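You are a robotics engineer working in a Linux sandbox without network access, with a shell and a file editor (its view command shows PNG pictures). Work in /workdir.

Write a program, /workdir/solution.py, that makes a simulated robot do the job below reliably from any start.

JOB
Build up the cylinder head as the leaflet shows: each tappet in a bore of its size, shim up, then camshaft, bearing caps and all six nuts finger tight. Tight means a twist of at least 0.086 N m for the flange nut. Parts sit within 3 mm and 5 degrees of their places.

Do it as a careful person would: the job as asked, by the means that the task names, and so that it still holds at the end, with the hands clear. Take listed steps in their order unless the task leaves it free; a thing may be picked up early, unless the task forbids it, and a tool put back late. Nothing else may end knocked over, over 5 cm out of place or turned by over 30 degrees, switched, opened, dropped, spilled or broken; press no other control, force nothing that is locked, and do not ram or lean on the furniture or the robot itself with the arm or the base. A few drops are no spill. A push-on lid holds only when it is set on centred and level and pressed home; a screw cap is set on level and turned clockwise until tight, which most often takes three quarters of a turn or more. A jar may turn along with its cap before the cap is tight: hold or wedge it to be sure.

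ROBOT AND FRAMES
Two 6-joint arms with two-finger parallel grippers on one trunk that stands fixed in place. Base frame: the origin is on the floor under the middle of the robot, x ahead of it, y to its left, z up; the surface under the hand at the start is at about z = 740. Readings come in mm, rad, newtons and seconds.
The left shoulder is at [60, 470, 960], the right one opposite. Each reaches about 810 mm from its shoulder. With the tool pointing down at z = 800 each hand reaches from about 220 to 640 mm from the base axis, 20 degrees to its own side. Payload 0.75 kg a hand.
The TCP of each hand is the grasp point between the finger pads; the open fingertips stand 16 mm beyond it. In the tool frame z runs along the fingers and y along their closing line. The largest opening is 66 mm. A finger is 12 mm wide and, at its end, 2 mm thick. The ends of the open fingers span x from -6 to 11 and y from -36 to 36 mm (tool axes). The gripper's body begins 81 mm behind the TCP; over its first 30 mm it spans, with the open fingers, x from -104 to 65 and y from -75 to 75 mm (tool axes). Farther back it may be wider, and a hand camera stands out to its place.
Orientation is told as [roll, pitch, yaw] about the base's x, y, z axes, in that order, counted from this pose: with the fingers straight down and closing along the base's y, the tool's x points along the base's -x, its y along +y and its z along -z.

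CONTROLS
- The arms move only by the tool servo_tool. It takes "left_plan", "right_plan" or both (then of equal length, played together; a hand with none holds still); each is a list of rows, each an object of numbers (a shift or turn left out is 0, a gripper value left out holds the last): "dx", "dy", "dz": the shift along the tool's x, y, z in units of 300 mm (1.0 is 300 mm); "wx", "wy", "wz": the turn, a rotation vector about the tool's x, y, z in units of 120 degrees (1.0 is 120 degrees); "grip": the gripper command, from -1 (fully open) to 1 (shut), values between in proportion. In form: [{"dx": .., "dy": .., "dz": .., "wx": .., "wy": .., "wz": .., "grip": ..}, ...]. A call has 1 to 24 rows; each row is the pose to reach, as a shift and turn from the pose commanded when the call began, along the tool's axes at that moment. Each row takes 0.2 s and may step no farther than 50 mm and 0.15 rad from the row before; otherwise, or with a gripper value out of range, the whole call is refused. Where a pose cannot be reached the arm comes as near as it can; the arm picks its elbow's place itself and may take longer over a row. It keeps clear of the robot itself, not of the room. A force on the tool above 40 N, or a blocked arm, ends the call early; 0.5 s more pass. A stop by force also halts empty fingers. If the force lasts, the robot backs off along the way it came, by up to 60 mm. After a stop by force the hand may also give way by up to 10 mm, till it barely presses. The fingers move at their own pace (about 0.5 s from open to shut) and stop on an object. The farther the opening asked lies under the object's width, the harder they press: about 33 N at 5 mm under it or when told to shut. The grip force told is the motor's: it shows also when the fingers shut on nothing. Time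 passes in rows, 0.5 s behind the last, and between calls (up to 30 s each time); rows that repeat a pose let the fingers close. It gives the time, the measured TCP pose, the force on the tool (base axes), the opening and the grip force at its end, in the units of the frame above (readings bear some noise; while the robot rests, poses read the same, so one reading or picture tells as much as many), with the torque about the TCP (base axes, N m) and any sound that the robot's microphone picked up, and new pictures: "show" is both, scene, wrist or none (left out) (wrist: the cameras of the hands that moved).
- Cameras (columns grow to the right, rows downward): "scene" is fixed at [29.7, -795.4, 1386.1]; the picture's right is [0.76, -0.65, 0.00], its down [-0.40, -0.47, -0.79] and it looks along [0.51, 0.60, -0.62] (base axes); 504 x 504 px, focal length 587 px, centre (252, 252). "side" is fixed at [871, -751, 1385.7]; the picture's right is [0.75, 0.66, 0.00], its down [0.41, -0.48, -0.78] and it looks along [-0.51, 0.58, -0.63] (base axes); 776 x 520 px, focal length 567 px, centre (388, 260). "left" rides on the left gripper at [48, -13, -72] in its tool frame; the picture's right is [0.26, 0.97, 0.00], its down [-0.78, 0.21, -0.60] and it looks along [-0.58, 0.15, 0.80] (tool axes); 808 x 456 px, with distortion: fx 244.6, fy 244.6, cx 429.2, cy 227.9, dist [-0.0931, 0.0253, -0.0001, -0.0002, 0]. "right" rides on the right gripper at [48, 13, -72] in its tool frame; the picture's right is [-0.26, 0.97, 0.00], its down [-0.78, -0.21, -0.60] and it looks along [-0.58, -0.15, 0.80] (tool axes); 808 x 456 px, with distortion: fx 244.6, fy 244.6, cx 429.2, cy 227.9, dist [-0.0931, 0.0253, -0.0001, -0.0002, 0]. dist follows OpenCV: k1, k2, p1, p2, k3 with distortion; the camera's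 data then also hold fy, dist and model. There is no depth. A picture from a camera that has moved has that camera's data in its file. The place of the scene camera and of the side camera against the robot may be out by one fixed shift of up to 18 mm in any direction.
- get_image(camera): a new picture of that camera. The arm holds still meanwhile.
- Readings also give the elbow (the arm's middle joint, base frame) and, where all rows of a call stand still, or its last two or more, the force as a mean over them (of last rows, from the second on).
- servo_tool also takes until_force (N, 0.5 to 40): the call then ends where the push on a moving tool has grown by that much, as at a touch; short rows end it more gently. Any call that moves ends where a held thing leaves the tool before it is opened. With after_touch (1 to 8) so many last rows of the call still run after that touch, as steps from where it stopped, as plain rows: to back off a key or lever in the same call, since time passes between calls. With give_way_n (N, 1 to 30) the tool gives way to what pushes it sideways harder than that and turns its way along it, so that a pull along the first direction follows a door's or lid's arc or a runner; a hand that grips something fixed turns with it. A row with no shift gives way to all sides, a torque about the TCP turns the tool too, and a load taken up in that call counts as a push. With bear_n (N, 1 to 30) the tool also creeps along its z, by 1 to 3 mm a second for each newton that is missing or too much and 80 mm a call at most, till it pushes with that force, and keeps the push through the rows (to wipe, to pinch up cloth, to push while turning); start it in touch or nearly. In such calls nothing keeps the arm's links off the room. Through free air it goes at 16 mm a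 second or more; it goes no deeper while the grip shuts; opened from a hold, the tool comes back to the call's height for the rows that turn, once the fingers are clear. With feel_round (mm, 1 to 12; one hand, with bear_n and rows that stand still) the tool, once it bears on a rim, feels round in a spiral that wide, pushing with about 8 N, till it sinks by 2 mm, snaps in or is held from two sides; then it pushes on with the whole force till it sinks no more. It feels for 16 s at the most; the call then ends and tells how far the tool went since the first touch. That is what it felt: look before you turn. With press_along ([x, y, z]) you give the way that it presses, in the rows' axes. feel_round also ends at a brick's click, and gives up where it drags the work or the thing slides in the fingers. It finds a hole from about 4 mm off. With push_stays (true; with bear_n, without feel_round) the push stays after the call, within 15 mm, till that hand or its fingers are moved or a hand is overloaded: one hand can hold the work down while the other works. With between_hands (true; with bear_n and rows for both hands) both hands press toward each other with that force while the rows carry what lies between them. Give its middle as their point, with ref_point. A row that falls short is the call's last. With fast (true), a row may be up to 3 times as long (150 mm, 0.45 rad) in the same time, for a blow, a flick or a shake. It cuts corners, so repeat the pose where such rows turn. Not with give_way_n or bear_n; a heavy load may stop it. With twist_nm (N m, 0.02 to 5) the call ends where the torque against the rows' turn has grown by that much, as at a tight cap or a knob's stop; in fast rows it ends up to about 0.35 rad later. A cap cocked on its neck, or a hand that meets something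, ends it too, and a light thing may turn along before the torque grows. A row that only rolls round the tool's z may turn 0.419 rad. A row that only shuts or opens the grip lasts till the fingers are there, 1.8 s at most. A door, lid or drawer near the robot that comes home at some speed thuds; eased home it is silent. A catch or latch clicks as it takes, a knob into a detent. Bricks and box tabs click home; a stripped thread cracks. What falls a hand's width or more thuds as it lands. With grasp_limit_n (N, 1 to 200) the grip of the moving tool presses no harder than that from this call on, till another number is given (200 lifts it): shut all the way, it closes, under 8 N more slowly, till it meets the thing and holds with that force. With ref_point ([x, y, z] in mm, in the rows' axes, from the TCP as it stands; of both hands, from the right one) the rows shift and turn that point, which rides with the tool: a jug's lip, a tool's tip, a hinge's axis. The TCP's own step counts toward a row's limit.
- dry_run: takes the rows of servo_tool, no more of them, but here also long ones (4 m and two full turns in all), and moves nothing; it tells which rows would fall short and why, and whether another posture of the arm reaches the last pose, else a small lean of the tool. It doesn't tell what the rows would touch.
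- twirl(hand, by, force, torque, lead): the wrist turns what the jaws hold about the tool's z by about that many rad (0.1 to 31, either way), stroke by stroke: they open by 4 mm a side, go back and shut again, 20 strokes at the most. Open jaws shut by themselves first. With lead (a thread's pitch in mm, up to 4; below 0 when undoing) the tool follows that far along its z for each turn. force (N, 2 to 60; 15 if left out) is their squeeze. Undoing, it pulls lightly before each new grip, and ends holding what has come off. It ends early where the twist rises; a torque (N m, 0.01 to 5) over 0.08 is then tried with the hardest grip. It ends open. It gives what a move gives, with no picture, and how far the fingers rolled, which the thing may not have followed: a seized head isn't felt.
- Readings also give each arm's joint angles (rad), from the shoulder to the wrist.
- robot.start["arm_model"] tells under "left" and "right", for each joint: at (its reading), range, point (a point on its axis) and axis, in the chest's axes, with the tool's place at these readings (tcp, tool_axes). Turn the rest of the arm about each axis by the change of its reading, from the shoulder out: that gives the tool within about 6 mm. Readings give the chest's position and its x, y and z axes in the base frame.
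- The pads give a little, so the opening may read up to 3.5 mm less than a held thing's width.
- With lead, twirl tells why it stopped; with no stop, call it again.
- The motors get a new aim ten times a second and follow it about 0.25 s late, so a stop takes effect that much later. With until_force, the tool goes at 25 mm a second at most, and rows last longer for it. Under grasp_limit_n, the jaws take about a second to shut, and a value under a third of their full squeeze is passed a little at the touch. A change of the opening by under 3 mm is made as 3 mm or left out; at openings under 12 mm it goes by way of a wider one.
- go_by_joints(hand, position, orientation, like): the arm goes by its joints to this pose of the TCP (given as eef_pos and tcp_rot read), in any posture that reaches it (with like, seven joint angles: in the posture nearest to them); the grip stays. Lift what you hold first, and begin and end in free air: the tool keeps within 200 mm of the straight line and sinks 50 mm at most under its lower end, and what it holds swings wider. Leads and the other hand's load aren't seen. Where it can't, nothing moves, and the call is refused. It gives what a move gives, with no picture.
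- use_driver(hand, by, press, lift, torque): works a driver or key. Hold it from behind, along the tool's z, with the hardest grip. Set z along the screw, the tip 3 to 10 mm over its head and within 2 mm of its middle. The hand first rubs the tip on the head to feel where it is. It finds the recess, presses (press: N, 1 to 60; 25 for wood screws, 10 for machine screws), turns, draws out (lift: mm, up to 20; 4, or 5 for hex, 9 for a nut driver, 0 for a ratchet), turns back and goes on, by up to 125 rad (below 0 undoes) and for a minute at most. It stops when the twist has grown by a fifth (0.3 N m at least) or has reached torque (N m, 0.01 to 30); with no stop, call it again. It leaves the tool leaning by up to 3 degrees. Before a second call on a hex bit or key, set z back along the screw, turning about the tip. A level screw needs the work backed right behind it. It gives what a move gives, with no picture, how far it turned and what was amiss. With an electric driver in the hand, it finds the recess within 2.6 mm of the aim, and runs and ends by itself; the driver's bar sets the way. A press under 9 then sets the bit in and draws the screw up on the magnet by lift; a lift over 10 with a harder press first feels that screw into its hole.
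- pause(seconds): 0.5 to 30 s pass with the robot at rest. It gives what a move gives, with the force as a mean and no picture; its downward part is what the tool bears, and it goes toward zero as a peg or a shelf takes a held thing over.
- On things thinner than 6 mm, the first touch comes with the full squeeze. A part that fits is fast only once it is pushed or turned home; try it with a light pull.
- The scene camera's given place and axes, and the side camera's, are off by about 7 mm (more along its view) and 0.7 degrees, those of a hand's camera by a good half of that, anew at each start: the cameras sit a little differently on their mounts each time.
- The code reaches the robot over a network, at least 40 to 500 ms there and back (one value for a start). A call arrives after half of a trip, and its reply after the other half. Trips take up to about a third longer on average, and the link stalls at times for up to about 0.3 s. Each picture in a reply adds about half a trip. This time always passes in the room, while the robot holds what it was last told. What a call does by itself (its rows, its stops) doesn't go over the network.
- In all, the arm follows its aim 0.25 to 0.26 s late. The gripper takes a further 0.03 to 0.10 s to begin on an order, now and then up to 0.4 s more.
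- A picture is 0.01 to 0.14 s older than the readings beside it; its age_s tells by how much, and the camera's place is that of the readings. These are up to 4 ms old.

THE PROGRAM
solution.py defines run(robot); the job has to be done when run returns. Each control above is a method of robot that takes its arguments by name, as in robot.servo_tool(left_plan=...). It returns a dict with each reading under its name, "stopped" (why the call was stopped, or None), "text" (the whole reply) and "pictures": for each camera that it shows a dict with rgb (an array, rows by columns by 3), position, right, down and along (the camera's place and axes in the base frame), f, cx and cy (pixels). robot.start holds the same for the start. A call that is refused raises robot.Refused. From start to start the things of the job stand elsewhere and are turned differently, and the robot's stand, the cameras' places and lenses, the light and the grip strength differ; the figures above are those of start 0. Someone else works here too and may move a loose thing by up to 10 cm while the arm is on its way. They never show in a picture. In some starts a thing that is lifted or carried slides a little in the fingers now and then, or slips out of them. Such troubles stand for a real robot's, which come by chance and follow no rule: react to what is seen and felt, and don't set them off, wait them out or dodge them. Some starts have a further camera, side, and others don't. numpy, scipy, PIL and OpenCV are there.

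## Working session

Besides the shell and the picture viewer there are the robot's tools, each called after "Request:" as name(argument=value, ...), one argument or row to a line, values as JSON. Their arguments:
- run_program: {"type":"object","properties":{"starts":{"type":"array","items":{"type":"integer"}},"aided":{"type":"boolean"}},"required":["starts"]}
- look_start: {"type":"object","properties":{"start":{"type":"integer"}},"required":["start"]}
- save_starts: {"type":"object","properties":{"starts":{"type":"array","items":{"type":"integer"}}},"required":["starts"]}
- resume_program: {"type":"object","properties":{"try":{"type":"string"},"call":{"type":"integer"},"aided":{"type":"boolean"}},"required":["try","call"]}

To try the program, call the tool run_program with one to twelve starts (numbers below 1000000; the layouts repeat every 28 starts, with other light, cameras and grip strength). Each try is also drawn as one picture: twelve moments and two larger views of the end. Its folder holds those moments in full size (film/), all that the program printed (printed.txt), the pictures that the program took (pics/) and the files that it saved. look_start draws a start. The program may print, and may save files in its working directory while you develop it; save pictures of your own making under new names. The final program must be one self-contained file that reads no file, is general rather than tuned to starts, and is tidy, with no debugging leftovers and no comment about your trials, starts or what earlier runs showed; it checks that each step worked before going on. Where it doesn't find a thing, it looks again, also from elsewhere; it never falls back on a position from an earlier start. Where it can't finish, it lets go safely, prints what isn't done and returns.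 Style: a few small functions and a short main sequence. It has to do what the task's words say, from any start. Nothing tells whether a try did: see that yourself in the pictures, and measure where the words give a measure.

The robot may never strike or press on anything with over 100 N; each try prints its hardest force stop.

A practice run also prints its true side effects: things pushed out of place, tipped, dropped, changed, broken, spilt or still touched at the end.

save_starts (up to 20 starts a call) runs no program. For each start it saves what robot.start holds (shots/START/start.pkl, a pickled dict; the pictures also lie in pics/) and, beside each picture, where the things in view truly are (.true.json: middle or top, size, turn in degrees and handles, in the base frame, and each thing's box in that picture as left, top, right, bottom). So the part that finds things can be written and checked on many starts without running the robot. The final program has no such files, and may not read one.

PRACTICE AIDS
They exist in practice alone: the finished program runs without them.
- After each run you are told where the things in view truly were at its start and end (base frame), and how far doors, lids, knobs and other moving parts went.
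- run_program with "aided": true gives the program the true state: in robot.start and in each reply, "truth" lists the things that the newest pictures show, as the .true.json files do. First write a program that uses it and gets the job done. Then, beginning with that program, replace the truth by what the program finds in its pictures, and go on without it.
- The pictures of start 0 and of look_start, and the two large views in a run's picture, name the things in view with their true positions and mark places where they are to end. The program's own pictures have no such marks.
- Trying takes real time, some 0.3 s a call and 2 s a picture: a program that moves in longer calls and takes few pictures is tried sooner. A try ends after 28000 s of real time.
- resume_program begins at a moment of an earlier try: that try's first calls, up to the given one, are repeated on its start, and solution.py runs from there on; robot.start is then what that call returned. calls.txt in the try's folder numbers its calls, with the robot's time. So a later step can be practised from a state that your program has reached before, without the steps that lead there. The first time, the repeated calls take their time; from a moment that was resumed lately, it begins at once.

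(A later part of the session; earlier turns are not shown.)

```bash
cd /workdir && cat src/7_job.py
```

```text
# ---------------------------------------------------------------- the job

BENCH_MIDDLE = np.array([500.0, -40.0, DECK])
CAMSHAFT_WEIGHT, THREAD_PITCH, THREAD_RUN = 13.0, 1.25, 8.0


def find_head(view, centre, span, yaws):
    frames = [upright(centre, yaw) for yaw in yaws]
    match = sweep(view, HEAD, frames, span, 6, [0.1, 0.1, 0.1, 40, 40, 40], 4)[0]
    trace("find_head", match[:2], match.frame[:3, 3]) #D
    return match.frame if match.share > 0.5 and match.count > 120 else None


def find_camshaft(view, frames):
    """Sweeps for the camshaft; as its lobes repeat, one way of lining them up has to match clearly best."""
    shifts = [shift(along * X) for along in (-52, -40, -12, 0, 12, 40, 52)]
    turns = [turn(roll * DEG * X) for roll in range(0, 360, 20)]
    repeats = [shift(92 * step * X) @ turn(120 * step * DEG * X) @ spin for step in (-1, 0, 1) for spin in spins(2)]
    first = sweep(view, CAMSHAFT.shape, frames, 270, 6, STANDING, 12)[0]
    for moves in (shifts, turns, repeats, turns, repeats):
        if first.count < 55:
            return []
        matches = [fit([(view, CAMSHAFT.shape)], first.frame @ move, [0.3, 0.1, 0.1, 8, 8, 8]) for move in moves]
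        *_, second, first = sorted(matches, key=lambda match: match.evidence)
    return [first] if first.evidence > second.evidence + 6 else []


def calibrate_arm(arm, arms, gauge):
    """Finds the head, and learns from several sights of it how the arm's readings err."""
    for along in (0, 120, -120):
        arm.swing(arm.vantage(BENCH_MIDDLE + along * Y, 330))
        seen = find_head(arm.view(), BENCH_MIDDLE + along * Y, 200, np.arange(66, 115, 6) * DEG)
        if seen is not None:
            break
    else:
        raise Trouble("the cylinder head was not found")
    gauge = gauge or Gauge(arms, upright([*seen[:2, 3], DECK], heading(seen)))
    gauge.add(arm, seen)
    for along, distance, *angles in ((0, 230, 45, 0, 0), (60, 200, 35, 35, 0), (-60, 200, 35, -35, 0),
                                     (60, 210, 5, 0, 50), (-60, 210, 5, 0, -50)):
        arm.swing(arm.vantage(carried(gauge.head, [along, 0, 30]), distance, *np.radians(angles)))
        seen = find_head(arm.view(), gauge.head[:3, 3], 24, [heading(gauge.head)])
        if seen is not None:
            trace("before", deviation(gauge.head, seen)) #D
            gauge.add(arm, seen)
    trace("offsets", np.degrees(arm.offsets), gauge.head[:3, 3], np.degrees(heading(gauge.head))) #D
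    arm.swing(arm.parking)
    return gauge


class Job:
    def __init__(self, robot):
        self.arms = Arm(robot, "left"), Arm(robot, "right")
        self.scene, self.last_seen = Scene(self.arms, upright(BENCH_MIDDLE, 90 * DEG)), {}
        self.lost, self.empty_spots, self.swerves = set(), [], itertools.cycle((0, 0.6, -0.6))
        self.drift = np.eye(4)

    def calibrate(self):
        gauge = None
        for arm in self.arms:
            arm.jump(arm.parking)
            arm.find_mount()
        for arm in self.arms:
            gauge = calibrate_arm(arm, self.arms, gauge)
        self.scene.head = gauge.head
        beside = [330, 60, -60], [330, 20, -60], [20, 165, -60], [-330, 0, -60], [-330, 60, -60]
        self.last_seen = {kind.name: carried(gauge.head, offset) for kind, offset in zip(KINDS, beside)}

    # ------------------------------------------------------------ moving

    def park(self, arm):
        if length(arm.tool[:3, 3] - arm.parking[:3, 3]) > 60:
            self.cross(arm, arm.parking)

    def travel(self, arm, tool):
        self.park(self.arms[arm is self.arms[0]])
        self.drift = np.eye(4)
        self.cross(arm, tool)

    def cross(self, arm, tool):
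        """Rises as far as the things on the way need, swings across and comes down to the pose."""
        reach = EASY_REACH if arm.weight else FULL_REACH
        for height in range(780, 1060, 20):
            start, end = (arm.drawn_in(raised(end, max(height - end[2, 3], 0)), reach) for end in (arm.tool, tool))
            if self.scene.leeway(arm, [arm.motors_for(start), *arm.arc(start, end)]) > 18:
                break
        trace("cross", arm.side, height, tool[:3, 3], level=1) #D
        if height > arm.tool[2, 3]:
            arm.slide(start, 12)
        arm.swing(end)
        if height > tool[2, 3]:
            arm.slide(tool, 10)

    def recover(self):
        """Gets the arms going again after a stop, and notes a part that has left the fingers."""
        stopped = any(arm.astray for arm in self.arms)
        for arm in self.arms:
            if arm.load and arm.opening < arm.hold.width - 6:
                self.forget(arm.load)
                arm.load, arm.weight = None, 0.0
            if arm.astray:
                arm.slide(raised(arm.tool, 40 + arm.weight), 8)
            if stopped:
                with contextlib.suppress(Trouble):
                    arm.jump(arm.drawn_in(arm.tool, EASY_REACH))

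    # ------------------------------------------------------------ looking

    def look(self, arm):
        view = arm.view()
        view.blinds += self.scene.things()
        return view

    def forget(self, part):
        trace("LOST", part.kind.name, part.frame[:3, 3], versus(part)) #D
        self.scene.parts.remove(part)
        self.lost.add(part.kind.name)
        if not part.doubtful:
            self.last_seen[part.kind.name] = part.middle

    def sightings(self, view, kind, centre, span):
        """The matches for parts of a sort round this point, the best first; a part that was lost may lie in any way."""
        lost, levels, matches = kind.name in self.lost, [BENCH + 2], []
        if lost and HEAD.distance(carried(inverse(self.scene.head), [*centre, DECK])) < span:
            levels += [DECK, DECK + kind.aim + next(seat.frame[2, 3] for seat in SEATS if seat.kind is kind)]
        for lying, level in itertools.product(kind.rests if lost or kind is CAMSHAFT else kind.rests[:1], levels):
            poses = [upright([*centre, level], yaw) @ lying.frame for yaw in lying.yaws]
            for frames in np.array_split(poses, len(poses) if span < 50 else 1):
                if kind is CAMSHAFT:
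                    matches += find_camshaft(view, frames)
                    continue
                tries = max(12 * len(frames) // len(poses), 2)
                found = sweep(view, kind.shape, frames, span, lying.step, FALLEN if lost else STANDING, tries)
                matches += [match for match in found if abs(match.frame[2, 3] - frames[0, 2, 3]) < 18]
        return sorted(matches, key=lambda match: -match.grade)

    def candidates(self, view, kind, centre, span):
        """The matches that may show a part not known yet, each with that part."""
        eye = view.camera[:3, 3]
        for match in self.sightings(view, kind, centre, span):
            part = Part(kind, match.frame, kind.name in self.lost)
            self.scene.settle(part, eye)
            ray = unit(part.middle - eye)
            known = any(length(np.cross(other.middle - eye, ray)) < 12 for other in self.scene.parts)
            hanging = self.scene.top_under(part.middle) < DECK - 20 < part.middle[2]
            faint = match.grade < kind.faint and (kind is CAP or part.doubtful)
            pale = kind is NUT and part.doubtful and not view.is_warm(kind.shape, part.frame)
            if not (known or hanging or faint or pale):
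                yield match, part

    def survey(self, view, centre):
        """Adds the parts that stand round this point and are not known yet."""
        for kind in filter(self.scene.missing, KINDS):
            doubtful = kind.name in self.lost and kind is not CAMSHAFT
            share, count = (0.53, 140) if kind is CAMSHAFT else (0.55, 35) if doubtful else (0.7, 44)
            for match, part in self.candidates(view, kind, centre, 150):
                failures = sum(length(part.middle - spot) < 15 for spot in self.empty_spots)
                if match.share > share + 0.07 * failures and match.count > count and self.scene.missing(kind):
                    trace("found", kind.name, match[:2], match.grade, part.middle, np.degrees(lean(part.frame)), versus(part)) #D
                    self.scene.add(part)
                    if doubtful:
                        self.identify(part)
                        break
                    if kind.name in self.lost:
                        self.find_cradle()

    def close_up(self, part):
        """Brings a hand's camera as near to a part as there is room for, each time from another side."""
        arm, swerve = self.arms[int(part.middle[1] < 0)], next(self.swerves)
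        for distance in range(120, 300, 15):
            tool = arm.vantage(part.middle, distance, 15 * DEG, swerve)
            if self.scene.clearance(tool[None], gripper_points(0, 66), None, 20)[0] > 15:
                break
        self.travel(arm, tool)
        arm.grip(66)
        return arm

    def identify(self, part):
        """Finds from close by how a part lies that fell or was turned over, and whether it is there at all."""
        arm = self.close_up(part)
        self.forget(part)
        view = self.look(arm)
        for match, found in self.candidates(view, part.kind, part.middle[:2], 36):
            if match.share > 0.58 and match.count > 40:
                trace("IDENTIFIED", match[:2], match.grade, found.middle, np.degrees(lean(found.frame)), versus(found)) #D
                keep("identify", view, arm, self, part=part, match=match) #D
                self.empty_spots = [spot for spot in self.empty_spots if length(spot - found.middle) > 15]
                return self.scene.add(found)
        trace("NOT IDENTIFIED") #D
        keep("identify", view, arm, self, part=part) #D
        self.empty_spots.append(part.middle)

    def find_cradle(self):
        """Looks where the cradle stands now, as the camshaft may have knocked it aside."""
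        beside, self.scene.cradle = self.scene.head @ shift([-10, 170, PLATE - DECK]), None
        arm, frames = self.arms[int(beside[1, 3] < 0)], [beside @ turn(yaw * DEG * Z) for yaw in range(-60, 61, 4)]
        for swerve in (0, 0.6, -0.6):
            self.travel(arm, arm.vantage(beside[:3, 3], 330, 10 * DEG, swerve))
            arm.grip(66)
            view = self.look(arm)
            match = sweep(view, CRADLE.shape, frames, 150, 6, STANDING, 8)[0]
            trace("CRADLE", match[:2], deviation(beside if self.scene.cradle_home is None else self.scene.cradle_home, match.frame)) #D
            keep("cradle", view, arm, self, match=match) #D
            if match.share > 0.7 and match.count > 35:
                self.scene.cradle = upright([*match.frame[:2, 3], PLATE], heading(match.frame))
                return

    def find_bare_spot(self, arm):
        """Looks for free bench where this arm moves with most ease."""
        self.travel(arm, arm.vantage(arm.handiest - 40 * X, 290, 0))
        spots = arm.handiest + np.mgrid[-80:101:20, -160:161:20, :1].reshape(3, -1).T
        self.scene.bare_spots[arm.side] = nearest(filter(self.look(arm).is_bare, spots), arm.handiest)[:1]
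        trace("BARE", self.scene.bare_spots[arm.side]) #D

    def search(self, kind, views):
        """Looks over the bench, from where the parts of this sort are likeliest, until all are known."""
        offsets = [(0, 0)] * 2 + sorted(itertools.product(range(-330, 331, 110), range(-900, 901, 180)), key=length)
        centres = [centre for centre in self.last_seen[kind.name][:2] + offsets
                   if 200 < centre[0] < self.scene.head[0, 3] + 230 and abs(centre[1]) < 620]
        for centre in (2 * centres)[:views]:
            if not self.scene.missing(kind):
                return
            arm, swerve = self.arms[int(centre[1] < 0)], next(self.swerves) * (kind is not CAMSHAFT)
            self.travel(arm, arm.vantage(np.r_[centre, BENCH + 15], 255, 10 * DEG, swerve))
            if arm.opening < 60:
                arm.grip(66)
            view = self.look(arm)
            keep("survey", view, arm, self, centre=centre) #D
            self.survey(view, centre)

    def locate(self, arm, part, first=False, needed=True):
        """Finds a loose part again, close to where it was last seen; the first look also tells how it is tipped."""
        view, before = self.look(arm), part.frame
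        view.at_hand = True
        doubts = (part.spread(STANDING), part.rollings) if first else (STANDING,)
        match = refind(view, part.kind.shape, [part.frame], *doubts)
        trace("locate", match[:2], deviation(part.frame, match.frame)) #D
        keep("locate", view, arm, self, part=part, match=match) #D
        if match.share > (0.3 if part.kind is CAMSHAFT else 0.45) and match.count > 15:
            part.frame = match.frame
        elif needed:
            self.forget(part)
            self.empty_spots.append(part.middle)
            raise Trouble(f"the {part.kind.name} is not where it was")
        if apart(before, part.frame)[0] > (25 if part.fallen else 10) * DEG:
            raise Surprise(f"the {part.kind.name} has turned")

    def find_drift(self, view):
        """Notes the small motion from where the head is known to be to where this picture has it."""
        head = self.scene.head
        pivot = shift(carried(inverse(head), view.camera[:3, 3] + 100 * view.camera[:3, 2]))
        match = fit([(view, HEAD)], self.drift @ head, [0.01, 0.01, 0.01, 2, 2, 2], pivot=pivot)
        trace("head", match[:2], deviation(self.scene.head, match.frame)) #D
        if match.count > 40 and match.share > 0.4:
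            self.drift = match.frame @ inverse(head)

    def find_load(self, arm, by_head):
        """Finds how the part lies in the fingers, and where the head is."""
        part, view = arm.load, self.look(arm)
        if by_head:
            self.find_drift(view)
        view.at_hand = True
        match = find_in_hand(view, part.kind.shape, part.frame, part.spread(IN_HAND), arm.grasp @ shift(PAD))
        trace("in hand", match[:2], deviation(arm.hold.tool @ shift(PAD), inverse(match.frame) @ arm.tool @ shift(PAD)), "w", arm.opening, "lean", np.degrees(lean(match.frame)), versus(part)) #D
        keep("hand", view, arm, self, part=part, match=match) #D
        if match.share > 0.3 and match.count > 30 and not part.rolled:
            part.frame, arm.grasp = match.frame, inverse(match.frame) @ arm.tool

    def check_load(self, arm, by_head=False):
        """A part that has slid in the fingers needs a new plan."""
        self.find_load(arm, by_head)
        if np.any(apart(arm.hold.tool @ shift(PAD), arm.grasp @ shift(PAD)) > [7 * DEG, 4]):
            arm.hold = arm.hold._replace(tool=arm.grasp)
            raise Surprise(f"the {arm.load.kind.name} has slid in the fingers")

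    def inspect(self, arm, part, home):
        """Finds a part that was let go; gives how far over its home it sits, or infinity if it is not in line."""
        view = self.look(arm)
        self.find_drift(view)
        match = refind(view, part.kind.shape, [part.frame, self.drift @ home], part.spread(SEATED), part.rollings)
        ray, aside = unit(match.frame[:3, 3] - view.camera[:3, 3]), (self.drift @ home - match.frame)[:2, 3]
        depth = np.clip(ray[:2] @ aside / (ray[:2] @ ray[:2] + 0.15), -4, 4) * (part.kind is NUT)
        part.frame = inverse(self.drift) @ shift(depth * ray) @ match.frame
        error = to_six(inverse(home) @ part.frame)
        trace("inspect", match[:2], error * [57, 57, 57, 1, 1, 1], versus(part)) #D
        keep("inspect", view, arm, self, part=part, match=match) #D
        if match.share < 0.3:
            self.forget(part)
            raise Trouble(f"the {part.kind.name} is gone")
        in_line = length(error[3:5]) < 2.5 and length(error[:2]) < (14 if part.kind in (CAMSHAFT, NUT) else 5) * DEG
        return error[5] if in_line else np.inf

    # ------------------------------------------------------------ handling

    def reach_for(self, arm, part, hold):
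        """Brings the open fingers round a part; gives by how much the pads miss their place on it."""
        above = backed(part.frame @ hold.tool, 45)
        arm.grip(self.scene.widest(above, hold.width, part, 28))
        self.travel(arm, above)
        with contextlib.suppress(Trouble):
            arm.jump(above)
        self.locate(arm, part, first=True)
        arm.grip(self.scene.widest(part.frame @ hold.tool, hold.width, part, 8 if part.fallen else 16))
        arm.slide(backed(part.frame @ hold.tool, 10))
        self.locate(arm, part)
        for _ in range(2):
            arm.centre(part.frame @ hold.tool, PAD, 1.0)
            arm.lower(part.frame @ hold.tool, PAD)
            arm.centre(raised(part.frame @ hold.tool, -1), PAD, 1.5)
            self.locate(arm, part, needed=False)
            error = to_six(shift(-PAD) @ inverse(arm.tool) @ part.frame @ hold.tool @ shift(PAD))
            trace("grasp error", error * [57, 57, 57, 1, 1, 1], versus(part)) #D
            if length(error[3:]) < 3.5:
                return error
        raise Trouble(f"the fingers missed the {part.kind.name}")

    def take(self, arm, part, hold):
        part.frame = self.scene.choose_stop(arm, part, hold, [Stop(part.frame)]).frame
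        error = self.reach_for(arm, part, hold)
        arm.grip(0, 3)
        trace("shut", arm.opening, hold.width) #D
        if not -3.5 < arm.opening - hold.width < 2.5:
            arm.let_go(hold.width + 8)
            raise Trouble(f"the fingers did not close on the {part.kind.name}")
        arm.grasp = hold.tool @ shift(PAD) @ inverse(from_six(error * [0, 1, 0, 1, 0, 1])) @ shift(-PAD)
        arm.load, arm.hold, part.rolled, part.doubtful = part, hold, part.fallen, False

    def lift(self, arm):
        arm.weight = CAMSHAFT_WEIGHT * (arm.load.kind is CAMSHAFT)
        for rise in (1, 35)[not arm.weight:]:
            arm.slide(raised(arm.tool, rise))
        self.check_load(arm)

    def put(self, arm, stop):
        """Sets the held part down at a stop and lets go; if it doesn't go in, it tries a little to each side."""
        part, by_head = arm.load, stop.frame[2, 3] > DECK - 25
        leeway = part.kind.leeway if stop.guided else 10 if part.rolled else 5
        self.travel(arm, raised(stop.frame @ arm.grasp, stop.guided + 25))
        self.check_load(arm, by_head)
        across = unit((stop.frame @ arm.grasp)[:3, 1] * [1, 1, 0])
        for ahead, aside in ((0, 0), (1.8, 0.5), (-1.8, 0.5), (0, -1.3), (3.5, 0), (-3.5, 0)):
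            frame = shift(ahead * np.cross(across, Z) + aside * across) @ stop.frame
            arm.slide(raised(self.drift @ frame @ arm.grasp, stop.guided + 8), 4)
            for within in (1.2, 0.6) if stop.guided else (1.2,):
                self.check_load(arm, by_head)
                tool, foot = self.drift @ frame @ arm.grasp, inverse(arm.grasp)[:3, 3]
                arm.centre(raised(tool, stop.guided + 3), foot, within)
            arm.lower(raised(tool, 0 if stop.guided else -2), foot, stop.guided)
            self.find_load(arm, by_head)
            trace("lowered", deviation(self.drift @ stop.frame, part.frame)) #D
            if part.frame[2, 3] - (self.drift @ frame)[2, 3] < leeway:
                return self.release(arm)
        raise Trouble(f"the {part.kind.name} would not go down")

    def drag(self, arm, frame):
        """Shifts or turns the held thing where it lies, as far as it will go toward this pose, and lets go."""
        with contextlib.suppress(Trouble):
            arm.slide(frame @ arm.grasp)
        self.release(arm)

    def press(self, part):
        """Pushes with shut fingers on a part that has jammed in its seat."""
        arm, tool = self.scene.plan_touch(part)
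        arm.grip(0)
        self.travel(arm, raised(tool, 25))
        self.find_drift(self.look(arm))
        arm.slide(raised(self.drift @ tool, 6))
        arm.lower(raised(self.drift @ tool, -5), PAD)
        arm.slide(raised(arm.tool, 50))
        arm.grip(self.scene.widest(arm.tool, 0, part, 48))
        return arm

    def release(self, arm):
        arm.let_go(self.scene.widest(arm.tool, arm.opening + 1, arm.load))
        arm.slide(backed(arm.tool, 35))

    def transfer(self, part, seat, arm):
        """Makes the next move that brings a part nearer to its seat; an arm may hold it already."""
        if part.fallen and not (arm or part.moves):
            self.find_bare_spot(self.arms[int(part.middle[1] < 0)])
        route, bedded = self.scene.plan(part, seat, bool(arm)), self.scene.bedded(part)
        if not arm:
            arm = route.arm
            if route.cost == np.inf:
                self.forget(part)
                raise Trouble(f"no way to bring the {part.kind.name} to its place")
            self.take(arm, part, route.hold)
            if route.drags:
                self.drag(arm, raised(route.stops[0].frame, 3))
                return self.forget(part)
            if not bedded:
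                self.lift(arm)
        stop = self.scene.choose_stop(arm, part, arm.hold, route.stops + self.scene.dumps(arm))
        trace("STOP", "roll" if bedded and not arm.weight else "seat" if stop.guided else "relay", stop.frame[:3, 3], "lean", np.degrees(lean(stop.frame)), stop.short, "hand", 180 - np.degrees(lean(arm.tool)), 180 - np.degrees(lean(stop.frame @ arm.hold.tool))) #D
        if bedded and not arm.weight:
            self.drag(arm, pose(stop.frame[:3, :3], [*part.frame[:2, 3], stop.frame[2, 3] - CAMSHAFT.aim]))
        else:
            self.put(arm, stop)
        part.frame, part.moves = pose(stop.frame[:3, :3], part.frame[:3, 3]), part.moves + 1
        if stop.tips:
            self.identify(part)
        elif stop.guided and self.sits(arm, part, seat):
            part.seat = seat
        elif stop.guided and self.scene.jammed(part, seat) and self.sits(self.press(part), part, seat):
            part.seat = seat

    def sits(self, arm, part, seat):
        """Whether a part is down in its seat, or a nut on its thread; the camshaft is rolled true while a hand can."""
        home = self.scene.home(part, seat)
        if self.inspect(arm, part, home) > (NUT.entry - 2 if part.kind is NUT else 2.5):
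            return False
        if part.kind not in (CAMSHAFT, NUT):
            part.frame = home
        return not (part.kind is CAMSHAFT and apart(home, part.frame)[0] > 3.5 * DEG and part.moves < 5
                    and self.scene.route(part, self.scene.goals(seat, False)).cost < np.inf)

    def next_part(self, seat):
        """The loose part for this seat: the one that is on its way, or else the nearest; it may have dropped in."""
        self.search(seat.kind, 80)
        if self.scene.missing(seat.kind):
            raise Missing(f"a {seat.kind.name} is nowhere to be seen")
        where = (self.scene.head @ seat.frame)[:3, 3]
        loose = [part for part in self.scene.parts if part.kind is seat.kind and not part.seat]
        part = min(loose, key=lambda part: length(part.middle - where) + 1000 * (not part.moves))
        if not (part.moves or part.fallen) and length((part.frame[:3, 3] - where)[:2]) < 8:
            part.seat = seat if self.sits(self.close_up(part), part, seat) else None
        return part

    def fill(self, seat):
        """Moves parts until one sits in this seat, and tightens it if it is a nut."""
        for _ in range(12):
            part = next((part for part in self.scene.parts if part.seat is seat), None)
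            if part:
                return self.tighten(part) if part.kind is NUT else None
            arm = next((arm for arm in self.arms if arm.load), None)
            part = arm.load if arm else self.next_part(seat)
            if not part.seat:
                self.transfer(part, seat, arm)
        raise Trouble(f"the {seat.kind.name} does not sit right")

    def tighten(self, nut):
        """Runs a nut down in strokes of a sixth of a turn, until it stays and forces the fingers apart."""
        arm, hold, azimuth = self.scene.plan_strokes(nut)
        home = self.scene.home(nut, nut.seat)
        arm.grip(24)
        self.travel(arm, upright(nut.frame[:3, 3] + 28 * Z, azimuth - SIXTH / 2) @ hold.tool)
        height = np.clip(1.25 * self.inspect(arm, nut, home), 0, THREAD_RUN)
        foot, angle = upright((self.drift @ home)[:3, 3], azimuth), (azimuth - heading(nut.frame)) % SIXTH
        trace("TIGHTEN", arm.side, tilt_of(hold), np.degrees(azimuth), np.degrees(angle), float(height)) #D
        arm.slide(foot @ upright(height * Z, -angle) @ hold.tool, 4)
        arm.grip(0)
        if height > 3:
            arm.follow(arm.stroke(raised(foot, height), hold.tool, angle, SIXTH))
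        trim = 0.0
        for _ in range(60):
            tight = arm.ratchet(raised(foot, height + trim), hold.tool, height < (4 if arm.opening > 12.8 else 1.8))
            trim = np.clip(trim + ((foot @ hold.tool)[2, 3] + height - arm.tool[2, 3]) / 3, -3, 3)
            height = max(height - THREAD_PITCH / 6, 0)
            if tight:
                break
        arm.let_go(24)
        arm.slide(raised(arm.tool, 30))
        nut.frame = upright(foot[:3, 3], heading(arm.tool))
        if not (self.inspect(arm, nut, self.scene.home(nut, nut.seat)) < 3 and tight):
            raise Trouble("the flange nut is not tight")

    # ------------------------------------------------------------ persisting

    def persist(self, tries, step, *arguments):
        """Does a step, and begins it again when it goes wrong."""
        for left in reversed(range(tries)):
            try:
                self.recover()
                return step(*arguments)
            except Trouble as trouble:
                trace("TROUBLE", trouble) #D
                self.troubled(trouble) #D
                self.scene.snags += [arm.tool for arm in self.arms if not isinstance(trouble, Surprise)]
                if isinstance(trouble, Missing) or not left:
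                    raise

    def return_cradle(self):
        """Puts the cradle back if it was knocked out of place."""
        scene, home = self.scene, Stop(self.scene.cradle_home)
        for left in reversed(range(4)):
            self.persist(3, self.find_cradle)
            if home.frame is None or scene.cradle is None or np.all(apart(home.frame, scene.cradle) < [20 * DEG, 35]):
                return
            if left:
                part, scene.cradle = Part(CRADLE, scene.cradle), None
                route = scene.route(part, [home])
                with contextlib.suppress(Trouble):
                    self.take(route.arm, part, route.hold)
                    self.drag(route.arm, raised(home.frame, 3))
        print("The cradle is still out of place.")

    def withdraw(self, arm):
        """Puts down what the hand still holds and takes it out of the way."""
        if arm.load:
            stops = [Stop(frame) for frame in self.scene.relays(arm.load)] + self.scene.dumps(arm)
            self.put(arm, self.scene.choose_stop(arm, arm.load, arm.hold, stops))
        arm.grip(min(arm.opening + 8, 66))
        self.park(arm)


def run(robot):
    robot = Spy(robot) #D
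    job, undone = Job(robot), list(SEATS)
    try:
        job.persist(3, job.calibrate)
        for kind in KINDS:
            job.persist(3, job.search, kind, 8)
        for arm in job.arms:
            job.persist(3, job.find_bare_spot, arm)
        save(job, "found") #D
        for seat in SEATS:
            job.persist(24, job.fill, seat)
            del undone[0]
            if seat.kind is CAMSHAFT:
                job.return_cradle()
            save(job, "seat%d" % (15 - len(undone))) #D
    except Trouble as trouble:
        print(f"Stopped: {trouble}. Not done:", ", ".join(seat.kind.name for seat in undone))
    for arm in job.arms:
        with contextlib.suppress(Trouble):
            job.persist(3, job.withdraw, arm)
    trace("END", len(undone)) #D
```

```bash
cd /workdir && cat src/5_parts.py src/6_plan.py
```

```text
# ---------------------------------------------------------------- parts

PAD, BALANCED_LOBE = np.array([3.0, 0.0, 13.0]), LOBES[3]
UPRIGHT, ON_SIDE, ON_END, OVER = np.eye(4), turn(90 * DEG * Y), turn(90 * DEG * X), turn(180 * DEG * X)

Hold = namedtuple("Hold", "tool width cost")
Rest = namedtuple("Rest", "frame yaws step")
Seat = namedtuple("Seat", "kind frame turns", defaults=[spins(1)])


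class Kind(namedtuple("Kind", "name shape spins holds rolls rests faint entry aim leeway", defaults=[[]] * 6)):
    """A sort of part.

    spins: the turns that leave it as it is; holds: the ways to take it; rolls: more, to turn it over or to drag it;
    rests: the ways it can lie, the usual one first; faint: the grade that other things reach in its place.
    The rest are heights over its seat: where it enters its guide, where it is to be let go, and by how much
    it may fall short of that.
    """


class Part:
    """A part; one that was found after a loss is doubtful until the fingers have closed on it."""

    def __init__(self, kind, frame, doubtful=False):
        self.kind, self.frame, self.doubtful = kind, frame, doubtful
        self.seat, self.moves, self.rolled = None, 0, False

    @property
    def middle(self):
        return carried(self.frame, self.kind.shape.middle)

    @property
    def fallen(self):
        return self.rolled or self.kind is not CAMSHAFT and bool(lean(self.frame) > 35 * DEG)

    @property
    def rollings(self):
        """The poses into which it may have rolled, if it is the camshaft."""
        return [self.frame @ turn(roll * DEG * X) for roll in range(20, 360, 20) if self.kind is CAMSHAFT]

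    def spread(self, usual):
        return LOOSE if self.kind is CAMSHAFT else FALLEN if usual is STANDING and lean(self.frame) > 4 * DEG else usual


def pinches(width, lowest, azimuth=0.0, middle=0.0, cost=0.0, step=5):
    """Holds from above at all tilts, with the fingertips that far over the part's foot."""
    holds = []
    for tilt in np.arange(-40, 71, step):
        tool = shift(middle) @ pointing(azimuth, tilt * DEG) @ shift(-PAD)
        tool = raised(tool, lowest - carried(tool, [[7.8, 0, FINGERTIP], [-1.5, 0, FINGERTIP]])[:, 2].min())
        holds.append(Hold(tool, width, cost + abs(tilt) / 200 + max(abs(tilt) - 20, 0) / 50))
    return holds


def rolls(width, point, closing, cost=0.0):
    """Holds on a point of a part from all round a closing line, which is the y of that pose."""
    return [Hold(shift(point) @ closing @ pointing(0, tilt * DEG) @ shift(-PAD), width, cost)
            for tilt in range(0, 360, 10)]


def lobe_holds(along, nose, step):
    """Holds on one of the camshaft's lobes; with its nose slanting away from the hand it would slip."""
    holds = []
    for roll, azimuth, tilt in itertools.product(range(-180, 180, 10), (0, np.pi), np.arange(-35, 36, step)):
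        askew = (roll - nose - 90) * DEG
        ahead, behind = np.maximum(np.array([16.3, -16.3]) * np.cos(askew) + 7, 16.4)
        depth = np.clip(16.3 * np.sin(askew) + 2, 3.5, 7)
        lobe = shift(along * X) @ turn(roll * DEG * X) @ shift([0, (ahead - behind) / 2, -depth])
        if not 0.4 < np.sin(askew) < 0.7:
            holds.append(Hold(lobe @ pointing(azimuth, tilt * DEG) @ shift(-PAD), ahead + behind,
                              abs(tilt) / 75 + abs(np.sin(2 * askew)) / 2.5))
    return holds


def rest(height, turned, yaws, step):
    """The part turned so and lifted till it just lies on a top; it is sought at these yaws, in steps of so many mm."""
    return Rest(shift(height * Z) @ turned, np.radians(yaws), step)


def tappet(name, radius):
    holds = pinches(2 * radius, 16) + pinches(2 * radius, 21, cost=0.6)
    rests = [rest(0, UPRIGHT, [0], 3), rest(27, OVER, [0], 3), rest(radius, ON_SIDE, range(0, 360, 12), 3)]
    return Kind(name, tappet_shape(radius), spins(72), holds,
                rolls(2 * radius, 13.5 * Z, UPRIGHT) + rolls(27, 13.5 * Z, ON_END)[:1], rests, 4, BORE_DEPTH, 8, 3.5)


LARGE, SMALL = tappet("large tappet", 16.5), tappet("small tappet", 14)
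CAMSHAFT = Kind("camshaft", camshaft_shape(), spins(1), lobe_holds(*BALANCED_LOBE, 5),
                [Hold(backed(hold.tool, 2), hold.width, hold.cost + 1)
                 for lobe in LOBES for hold in lobe_holds(*lobe, 17.5)],
                [rest(height, UPRIGHT, range(0, 180, 4), 6) for height in (38, 21)], -np.inf, 14, 1.5, 10)
CAP = Kind("bearing cap", cap_shape(), spins(2),
           sum((pinches(15.8, 10, np.pi / 2, -back * Y, back / 100) for back in (0, 12, 24)), []),
           rolls(62, 10 * Z, UPRIGHT, 0.3) + rolls(15.8, [0, 20, 10], turn(90 * DEG * Z)),
           [rest(0, UPRIGHT, range(0, 180, 12), 3.5), rest(20, OVER, range(0, 180, 12), 3.5),
            rest(7.9, ON_SIDE, range(0, 360, 12), 3.5), rest(31.85, ON_END, range(0, 180, 15), 3.5)], 15, 32.4, 2, 26)
NUT = Kind("flange nut", nut_shape(), spins(6), pinches(13, 3.8, SIXTH / 2),
           rolls(13, 7 * Z, turn(SIXTH / 2 * Z)) + rolls(14, 7 * Z, UPRIGHT) + rolls(12, 6 * Z, ON_END)[:6],
           [rest(0, UPRIGHT, [0, 20, 40], 2), rest(12, OVER, [0], 2)]
           + [rest(7.2, ON_SIDE @ spin, range(0, 360, 20), 2.5) for spin in spins(24)[:4]], 4.5, 12.4, 7, 4.5)
KINDS = LARGE, SMALL, CAMSHAFT, CAP, NUT
CRADLE = Kind("cradle", cradle_shape(), spins(1), pinches(55, -7, 0, -23 * X) + pinches(55, -7, np.pi, -23 * X))

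SEATS = ([Seat(LARGE, shift([saddle + BORE_SIDE, 0, -BORE_DEPTH])) for saddle in SADDLES]
         + [Seat(SMALL, shift([saddle - BORE_SIDE, 0, -BORE_DEPTH])) for saddle in SADDLES]
         + [Seat(CAMSHAFT, shift(SADDLE_TOP * Z), [turn(roll * DEG * X) for roll in (0, 120, -120)])]
         + [Seat(CAP, shift([saddle, 0, SADDLE_TOP])) for saddle in SADDLES]
         + [Seat(NUT, shift([saddle, way * STUD_SIDE, SADDLE_TOP + 20]), spins(36)[:6])
            for way in (-1, 1) for saddle in SADDLES])

# ---------------------------------------------------------------- planning

class Stop(namedtuple("Stop", "frame cost guided short tips", defaults=(0, 0, 0, False))):
    """A pose to let a part go in.

    guided: how far it has by then gone into its seat; short: how far over it the hand may begin to run out of room;
    tips: whether it will tip from there into another pose.
    """


Route = namedtuple("Route", "cost arm hold stops drags", defaults=[False])


class Scene:
    """What is known of the bench, and which ways of moving a part it leaves free."""

    def __init__(self, arms, head):
        self.arms, self.head, self.cradle, self.cradle_home = arms, head, None, None
        self.parts, self.first_places, self.snags = [], [], []
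        self.bare_spots = {arm.side: [] for arm in arms}

    def things(self, without=None):
        leaflet = self.head @ shift([0, -200, BENCH - DECK]) @ turn(32 * DEG * X)
        fixtures = [(HEAD, self.head), (BEAM, np.eye(4)), (LEAFLET, leaflet)]
        fixtures += [(CRADLE.shape, self.cradle)] * (self.cradle is not None)
        return fixtures + [(part.kind.shape, part.frame) for part in self.parts if part is not without]

    def add(self, part):
        """Notes a part; where it stood untouched is a place to put one down, and the camshaft shows its cradle's."""
        self.parts.append(part)
        if not part.doubtful:
            self.first_places.append((part.kind, part.frame))
            if part.kind is CAMSHAFT and abs(part.frame[2, 3] - PLATE - 28) < 7:
                self.cradle = self.cradle_home = upright([*part.frame[:2, 3], PLATE], heading(part.frame))

    def missing(self, kind):
        return sum(seat.kind is kind for seat in SEATS) - sum(part.kind is kind for part in self.parts)

    def top_under(self, point):
        """The height of the deck, the cradle's plate or the bench, whichever lies under this point."""
        return max((frame[2, 3] for shape, frame in self.things() if shape in (HEAD, CRADLE.shape)
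                    and np.all(np.abs(carried(inverse(frame), point))[:2] < shape.high[:2])), default=BENCH)

    def settle(self, part, eye):
        """Brings a cap or nut that seems sunk in a top up to it, along the line of sight."""
        shape, ray = part.kind.shape, eye - part.middle
        sunk = self.top_under(part.middle) + min(shape.high - shape.low) / 2 - part.middle[2]
        if part.kind in (CAP, NUT) and 0 < sunk < 18:
            part.frame = shift(sunk * ray / ray[2]) @ part.frame

    def gaps(self, spots, without, enough):
        """How far each spot lies from anything, up to what is enough."""
        gaps = np.minimum(spots[:, 2] - BENCH + 1, enough)
        for shape, frame in self.things(without):
            corners, near = carried(frame, shape.skin), np.arange(len(spots))
            for axis in (2, 1, 0):
                values = spots[near, axis]
                near = near[(values > corners[:, axis].min() - enough) & (values < corners[:, axis].max() + enough)]
            if len(near):
                gaps[near] = np.minimum(gaps[near], shape.distance(carried(inverse(frame), spots[near])))
        return gaps

    def clearance(self, tools, points, without, enough):
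        """For each pose, how near these points of the tool come to anything; the hand's body gets a margin."""
        margins = np.clip(-points[:, 2] / 8 - 4, 0, 12)
        cells, cell = np.unique(20 * np.round(points / 20), axis=0, return_inverse=True)
        rough = self.gaps(carried(tools, cells).reshape(-1, 3), without, enough + 30).reshape(len(tools), -1)
        gaps = rough[:, cell.ravel()] - length(points - cells[cell.ravel()]) - margins
        tool, point = np.nonzero(gaps < enough)
        spots = np.einsum("nij,nj->ni", tools[tool, :3, :3], points[point]) + tools[tool, :3, 3]
        gaps[tool, point] = self.gaps(spots, without, enough + 12) - margins[point]
        return np.minimum(gaps.min(1), enough)

    def leeway(self, arm, path):
        """How near the hand and its load come to anything on the way through these motor angles."""
        points = gripper_points(arm.opening, arm.opening)
        if arm.load:
            points = np.r_[points, carried(inverse(arm.grasp), arm.load.kind.shape.skin)]
        tools = np.array([links(arm.shoulder, motors + arm.offsets)[-1] for motors in path])
        return self.clearance(tools, points, arm.load, 20).min()

    def widest(self, tool, width, part, most=16):
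        """How far the fingers may open round a part."""
        return next((opening for opening in np.minimum(width + np.arange(most, 7, -4), 66)
                     if self.clearance(tool[None], gripper_points(width, opening), part, 3)[0] > 1.5), width + 5)

    def effort(self, arm, tools, width, part, rise=40):
        """What it costs the arm to hold something that wide in each pose; a further move would cost 1."""
        room = np.minimum(arm.room(tools), arm.room(raised(tools, rise)))
        steep = np.maximum(np.pi - lean(tools) - 50 * DEG, 0)
        strain = part.fallen * (np.pi - lean(tools)) ** 2 / 2
        if part.kind is CAMSHAFT:
            strain = 3 * np.maximum(arm.motors_for(tools)[:, 1] - 0.8, 0)
        for snag in self.snags:
            alike = (tools[:, :3, 1:3] * snag[:3, 1:3]).sum(1) ** 2 > 0.9
            strain += 0.4 * (length((tools[:, :3, 3] - snag[:3, 3]) / [20, 20, 70]) < 1) * alike[:, 0] * alike.sum(1)
        ease, fits = np.zeros(len(tools)), (room > 0) & (steep < 25 * DEG)
        if fits.any():
            gap = self.clearance(tools[fits], gripper_points(width, width + 5), part, 2.8)
            ease[fits] = np.minimum(room[fits] / 0.15, (gap - 0.3) / 2.5)
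        return np.where(ease > 0, 3 * (1 - ease) ** 2 + np.maximum(0.6 - room, 0) / 3 + steep + strain, np.inf)

    def efforts(self, arm, part, hold, stops):
        """The effort of a hold on the part at each of these stops, for each of the part's spins."""
        frames = np.array([raised(stop.frame, stop.short) for stop in stops])
        tools = frames[:, None] @ part.kind.spins @ hold.tool
        skews, costs = np.abs(tools[..., 2, 1]) * part.fallen, np.full(tools.shape[:2], np.inf)
        level = skews < [[0.6 if stop.frame is part.frame else 0.02] for stop in stops]
        if level.any():
            costs[level] = self.effort(arm, tools[level], hold.width, part) + skews[level]
        return costs

    def jammed(self, part, seat):
        """Whether a tappet or cap that is not down has at least entered its guide."""
        offset = carried(inverse(self.head @ seat.frame), part.frame[:3, 3])
        return part.kind not in (CAMSHAFT, NUT) and length(offset[:2]) < 3 and offset[2] < part.kind.entry - 2

    def bedded(self, part):
        """Whether this is the camshaft and it lies in its saddles, however it is rolled."""
        offset = carried(inverse(self.head), part.frame[:3, 3]) - SADDLE_TOP * Z
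        return part.kind is CAMSHAFT and bool(np.all(np.abs(offset) < [2.5, 5, 9]))

    def heaves(self, arm, part, hold, stops):
        """What it costs that the shoulder would have to rise with the camshaft on the way to each stop."""
        if part.kind is not CAMSHAFT or self.bedded(part):
            return np.zeros(len(stops))
        lifts = arm.motors_for(np.array([part.frame] + [stop.frame for stop in stops]) @ hold.tool)[:, 1]
        return 60 * np.maximum(lifts[0] - lifts[1:], 0)

    def home(self, part, seat):
        """Of the poses in which a part may sit in this seat, the nearest to its own."""
        homes = [self.head @ seat.frame @ way @ spin for way in seat.turns for spin in part.kind.spins]
        return min(homes, key=lambda home: apart(home, part.frame)[0])

    def goals(self, seat, cramped):
        """The stops at which a part may be let go at its seat; where it is cramped, also rolled or leaning."""
        frame, guided = raised(self.head @ seat.frame, seat.kind.aim), seat.kind.entry - seat.kind.aim
        shorts = [0] if seat.kind is NUT else [0, 2.5]
        ways = [(way, lean(way) + short / 6, short) for way in seat.turns for short in shorts]
        if cramped and seat.kind is CAMSHAFT:
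            ways += [(way @ turn(roll * DEG * X), lean(way) + 0.8 + 1.5 * bool(roll) + abs(roll) / 25, 5)
                     for way in seat.turns for roll in range(-60, 60, 10)]
        elif cramped and seat.kind in (LARGE, SMALL):
            ways += [(upright(3 * Z, way * DEG) @ turn(tilt * DEG * Y), 0.6 + tilt ** 2 / 50, 1)
                     for tilt in (3, 6, 9) for way in range(30, 151, 30)]
        return [Stop(frame @ way, cost, guided - way[2, 3], short) for way, cost, short in ways]

    def free(self, spots, part):
        """Those of the spots that no other loose part is near."""
        others = [other.middle for other in self.parts if other is not part and not other.seat]
        return [spot for spot in spots if all(length(spot - other) > 40 for other in others)]

    def relay_spots(self, part):
        """Where a small part can be stood: in its tray, on the deck or on the cradle."""
        spots = [frame[:3, 3] for kind, frame in self.first_places if kind is part.kind]
        if part.kind is not CAP:
            spots += [carried(self.head, [along, side, 0]) for along in (-126, -46, 46, 126) for side in (-33, 33)]
        if part.kind in (CAP, NUT) and self.cradle is not None:
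            spots += [carried(self.cradle, along * X) for along in (-46, -23, 0)]
        return nearest(self.free(spots, part), part.middle)

    def landings(self, part):
        """Spots, each with a cost, where a small part can be taken again however it comes to lie."""
        trays = self.free([frame[:3, 3] for kind, frame in self.first_places if kind is not CAMSHAFT], part)
        landings = [(spot, 3) for spot in self.relay_spots(part)[:1] if part.kind in (LARGE, SMALL)]
        for arm in self.arms:
            landings += [(spot, 0) for spot in self.free(self.bare_spots[arm.side], part)]
            landings += [(spot, 0.3) for spot in nearest(trays, arm.handiest)[:1]]
        return landings

    def relays(self, part):
        """Poses in which a part can be put down, to be taken again in another way."""
        if part.kind is CAMSHAFT:
            return [frame if self.cradle is None else raised(self.cradle, 28)
                    for kind, frame in self.first_places if kind is CAMSHAFT]
        yaws = np.radians(range(0, 360 // len(part.kind.spins), 10))
        return [upright(spot, yaw) for spot in self.relay_spots(part) for yaw in yaws]

    def rightings(self, part):
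        """The stops at which a fallen part stands again or tips onto its foot, and those on the way there."""
        shape = part.kind.shape
        ways = [(raised(turn(20 * DEG * axis), half / 3), True) for axis, half in zip((Y, X), shape.high)]
        ways += [(lying.frame, False) for lying in part.kind.rests[2:]]
        ways = [(shift(carried(way, shape.middle) * [-1, -1, 0]) @ way, tips) for way, tips in ways]
        return [Stop(upright(spot, yaw * DEG) @ way, cost if tips else np.inf, tips=tips)
                for spot, cost in self.landings(part) for yaw in range(0, 360, 20) for way, tips in ways]

    def dumps(self, arm):
        """The stops at which a hand can put down a small part, however it holds it."""
        stops = []
        for (spot, cost), tilt in itertools.product(self.landings(arm.load), (0, 25 * DEG)):
            frame = pointing(arm.bearing(spot), tilt) @ inverse(arm.hold.tool)
            skin = carried(frame, arm.load.kind.shape.skin)
            frame = shift(spot - [*skin.mean(0)[:2], skin[:, 2].min()]) @ frame
            stops += [Stop(raised(frame, height), cost + 8 + height, tips=True) for height in (0, 4, 12, 25)]
        return stops * (arm.load.kind is not CAMSHAFT)

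    def route(self, part, stops):
        """The cheapest way over these stops: its cost, its first arm and hold, and what it costs from each stop on."""
        holds = part.kind.holds * (not part.fallen) + part.kind.rolls * (part.fallen or self.bedded(part))
        takes = list(itertools.product(self.arms, holds))
        efforts = np.array([self.efforts(arm, part, hold, [Stop(part.frame), *stops]).min(1) for arm, hold in takes])
        costs = finals = np.array([stop.cost for stop in stops], float)
        for _ in range(5):
            totals = efforts + (efforts[:, 1:] + costs).min(1, keepdims=True) + [[hold.cost + 1] for _, hold in takes]
            costs = np.where(finals < np.inf, finals, totals[:, 1:].min(0))
        stops = [stop._replace(cost=cost) for stop, cost in zip(stops, costs)]
        firsts = [effort[0] + hold.cost + 1 + (effort[1:] + costs + self.heaves(arm, part, hold, stops)).min()
                  for effort, (arm, hold) in zip(efforts, takes)]
        return Route(min(firsts), *takes[np.argmin(firsts)], stops)

    def rescue(self, part):
        """The easiest way to get hold of a part that lies awkwardly, so as to put it down elsewhere."""
        flips = UPRIGHT, raised(OVER, part.kind.shape.high[2])
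        holds = part.kind.rolls + [hold._replace(tool=flip @ hold.tool) for hold in part.kind.holds for flip in flips]
        return min((Route(self.efforts(arm, part, hold, [Stop(part.frame)]).min() + hold.cost, arm, hold, [])
                    for arm in self.arms for hold in holds), key=lambda route: route.cost)

    def slides(self, part):
        """The poses into which the camshaft can be dragged without meeting anything or leaving its top."""
        axis, frames = carried(part.frame, np.arange(-130, 171, 5)[:, None] * X), []
        least, top = self.gaps(axis, part, 18).min() - 2, self.top_under(part.middle)
        for way, far in itertools.product(spins(2 if top == PLATE else 8) @ part.frame[:, 0], (18, 40)):
            step = far * unit(way[:3] * [1, 1, 0])
            swept = np.concatenate([axis + share * step for share in (0.25, 0.5, 0.75, 1)])
            now, then = np.abs(carried(inverse(self.head), [part.middle, part.middle + step])[:, 1])
            level = self.top_under(part.middle + step) == top
            if level and then < max(now + 5, 200) and self.gaps(swept, part, 18).min() > least:
                frames.append(shift(step) @ part.frame)
        return frames

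    def plan_drag(self, part, goals):
        """The easiest way to drag the camshaft by any lobe to where it can be lifted by the balanced one."""
        stops = self.route(part, goals + [Stop(frame, np.inf) for frame in self.slides(part)]).stops[len(goals):]
        routes = []
        for arm, hold in itertools.product(self.arms, part.kind.rolls * bool(stops)):
            first, *efforts = self.efforts(arm, part, hold, [Stop(part.frame), *stops])[:, 0]
            costs = first + hold.cost + 2 + np.add(efforts, [stop.cost for stop in stops])
            routes.append(Route(costs.min(), arm, hold, [stops[costs.argmin()]], True))
        return sorted(routes, key=lambda route: route.cost)[:1]

    def plan(self, part, seat, thorough=False):
        """The route straight to the seat if that is easy, or else the best by way of relays.

        Where the light cradle leaves no room round the camshaft, the fingers may push it aside.
        """
        self.settle(part, part.middle + Z)
        route = self.route(part, self.rightings(part) if part.fallen else self.goals(seat, False))
        if not part.fallen and (thorough or route.cost > 2.2):
            relays = [Stop(frame, np.inf) for frame in self.relays(part) if thorough or part.kind is not CAMSHAFT]
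            route = self.route(part, self.goals(seat, True) + relays)
        if route.cost == np.inf and part.kind is not CAMSHAFT:
            route = self.rescue(part)._replace(stops=route.stops)
        elif route.cost > 9 and part.kind is CAMSHAFT and not (thorough or self.bedded(part)):
            route = min([route, *self.plan_drag(part, self.goals(seat, True))], key=lambda route: route.cost)
            if route.cost == np.inf and self.cradle is not None:
                self.cradle = None
                return self.plan(part, seat)
        trace("PLAN", part.kind.name, part.frame[:3, 3], route.arm.side, float(route.cost), "tilt", tilt_of(route.hold), "FALLEN" * part.fallen, "DRAG %s" % (route.stops[0].frame - part.frame)[:3, 3] if route.drags else "") #D
        return route

    def choose_stop(self, arm, part, hold, stops):
        """Of these stops and their spins, the best for an arm that holds the part so."""
        costs = self.efforts(arm, part, hold, stops) + [[stop.cost] for stop in stops]
        costs += self.heaves(arm, part, hold, stops)[:, None]
        if costs.min() == np.inf:
            raise Trouble(f"no room for the hand with the {part.kind.name}")
        index, spin = np.unravel_index(costs.argmin(), costs.shape)
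        return stops[index]._replace(frame=stops[index].frame @ part.kind.spins[spin])

    def plan_touch(self, part):
        """The arm, and its pose with the shut fingers just over the high side of a part."""
        top = carried(part.frame, part.kind.shape.high[2] * Z + 7 * unit(part.frame[2, :3] * [1, 1, 0]))
        tools = np.concatenate([shift(top) @ spins(36) @ hold.tool for hold in pinches(0, 0)])
        costs = np.array([self.effort(arm, tools, 0, part) - lean(tools) for arm in self.arms])
        if costs.min() == np.inf:
            raise Trouble(f"the {part.kind.name} is out of reach")
        return self.arms[costs.min(1).argmin()], tools[costs.min(0).argmin()]

    def plan_strokes(self, nut):
        """The arm, the hold and the azimuth at which a clockwise sixth of a turn begins."""
        choices, frames = [], shift((self.head @ nut.seat.frame)[:3, 3]) @ spins(72)
        for arm, hold in itertools.product(self.arms, pinches(18, 4.2, SIXTH / 2, step=2.5)):
            tools = frames @ hold.tool
            efforts = [self.effort(arm, raised(tools, height), hold.width, nut, 0) for height in (0, NUT.aim)]
            costs = hold.cost + np.max([np.roll(efforts, back, 1) for back in range(13)], axis=(0, 1))
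            choices.append((costs.min(), arm, hold, costs.argmin() * 5 * DEG))
        cost, *choice = min(choices, key=lambda choice: choice[0])
        trace("strokes cost", float(cost)) #D
        if cost == np.inf:
            raise Trouble("no room to turn the nut")
        return choice
```

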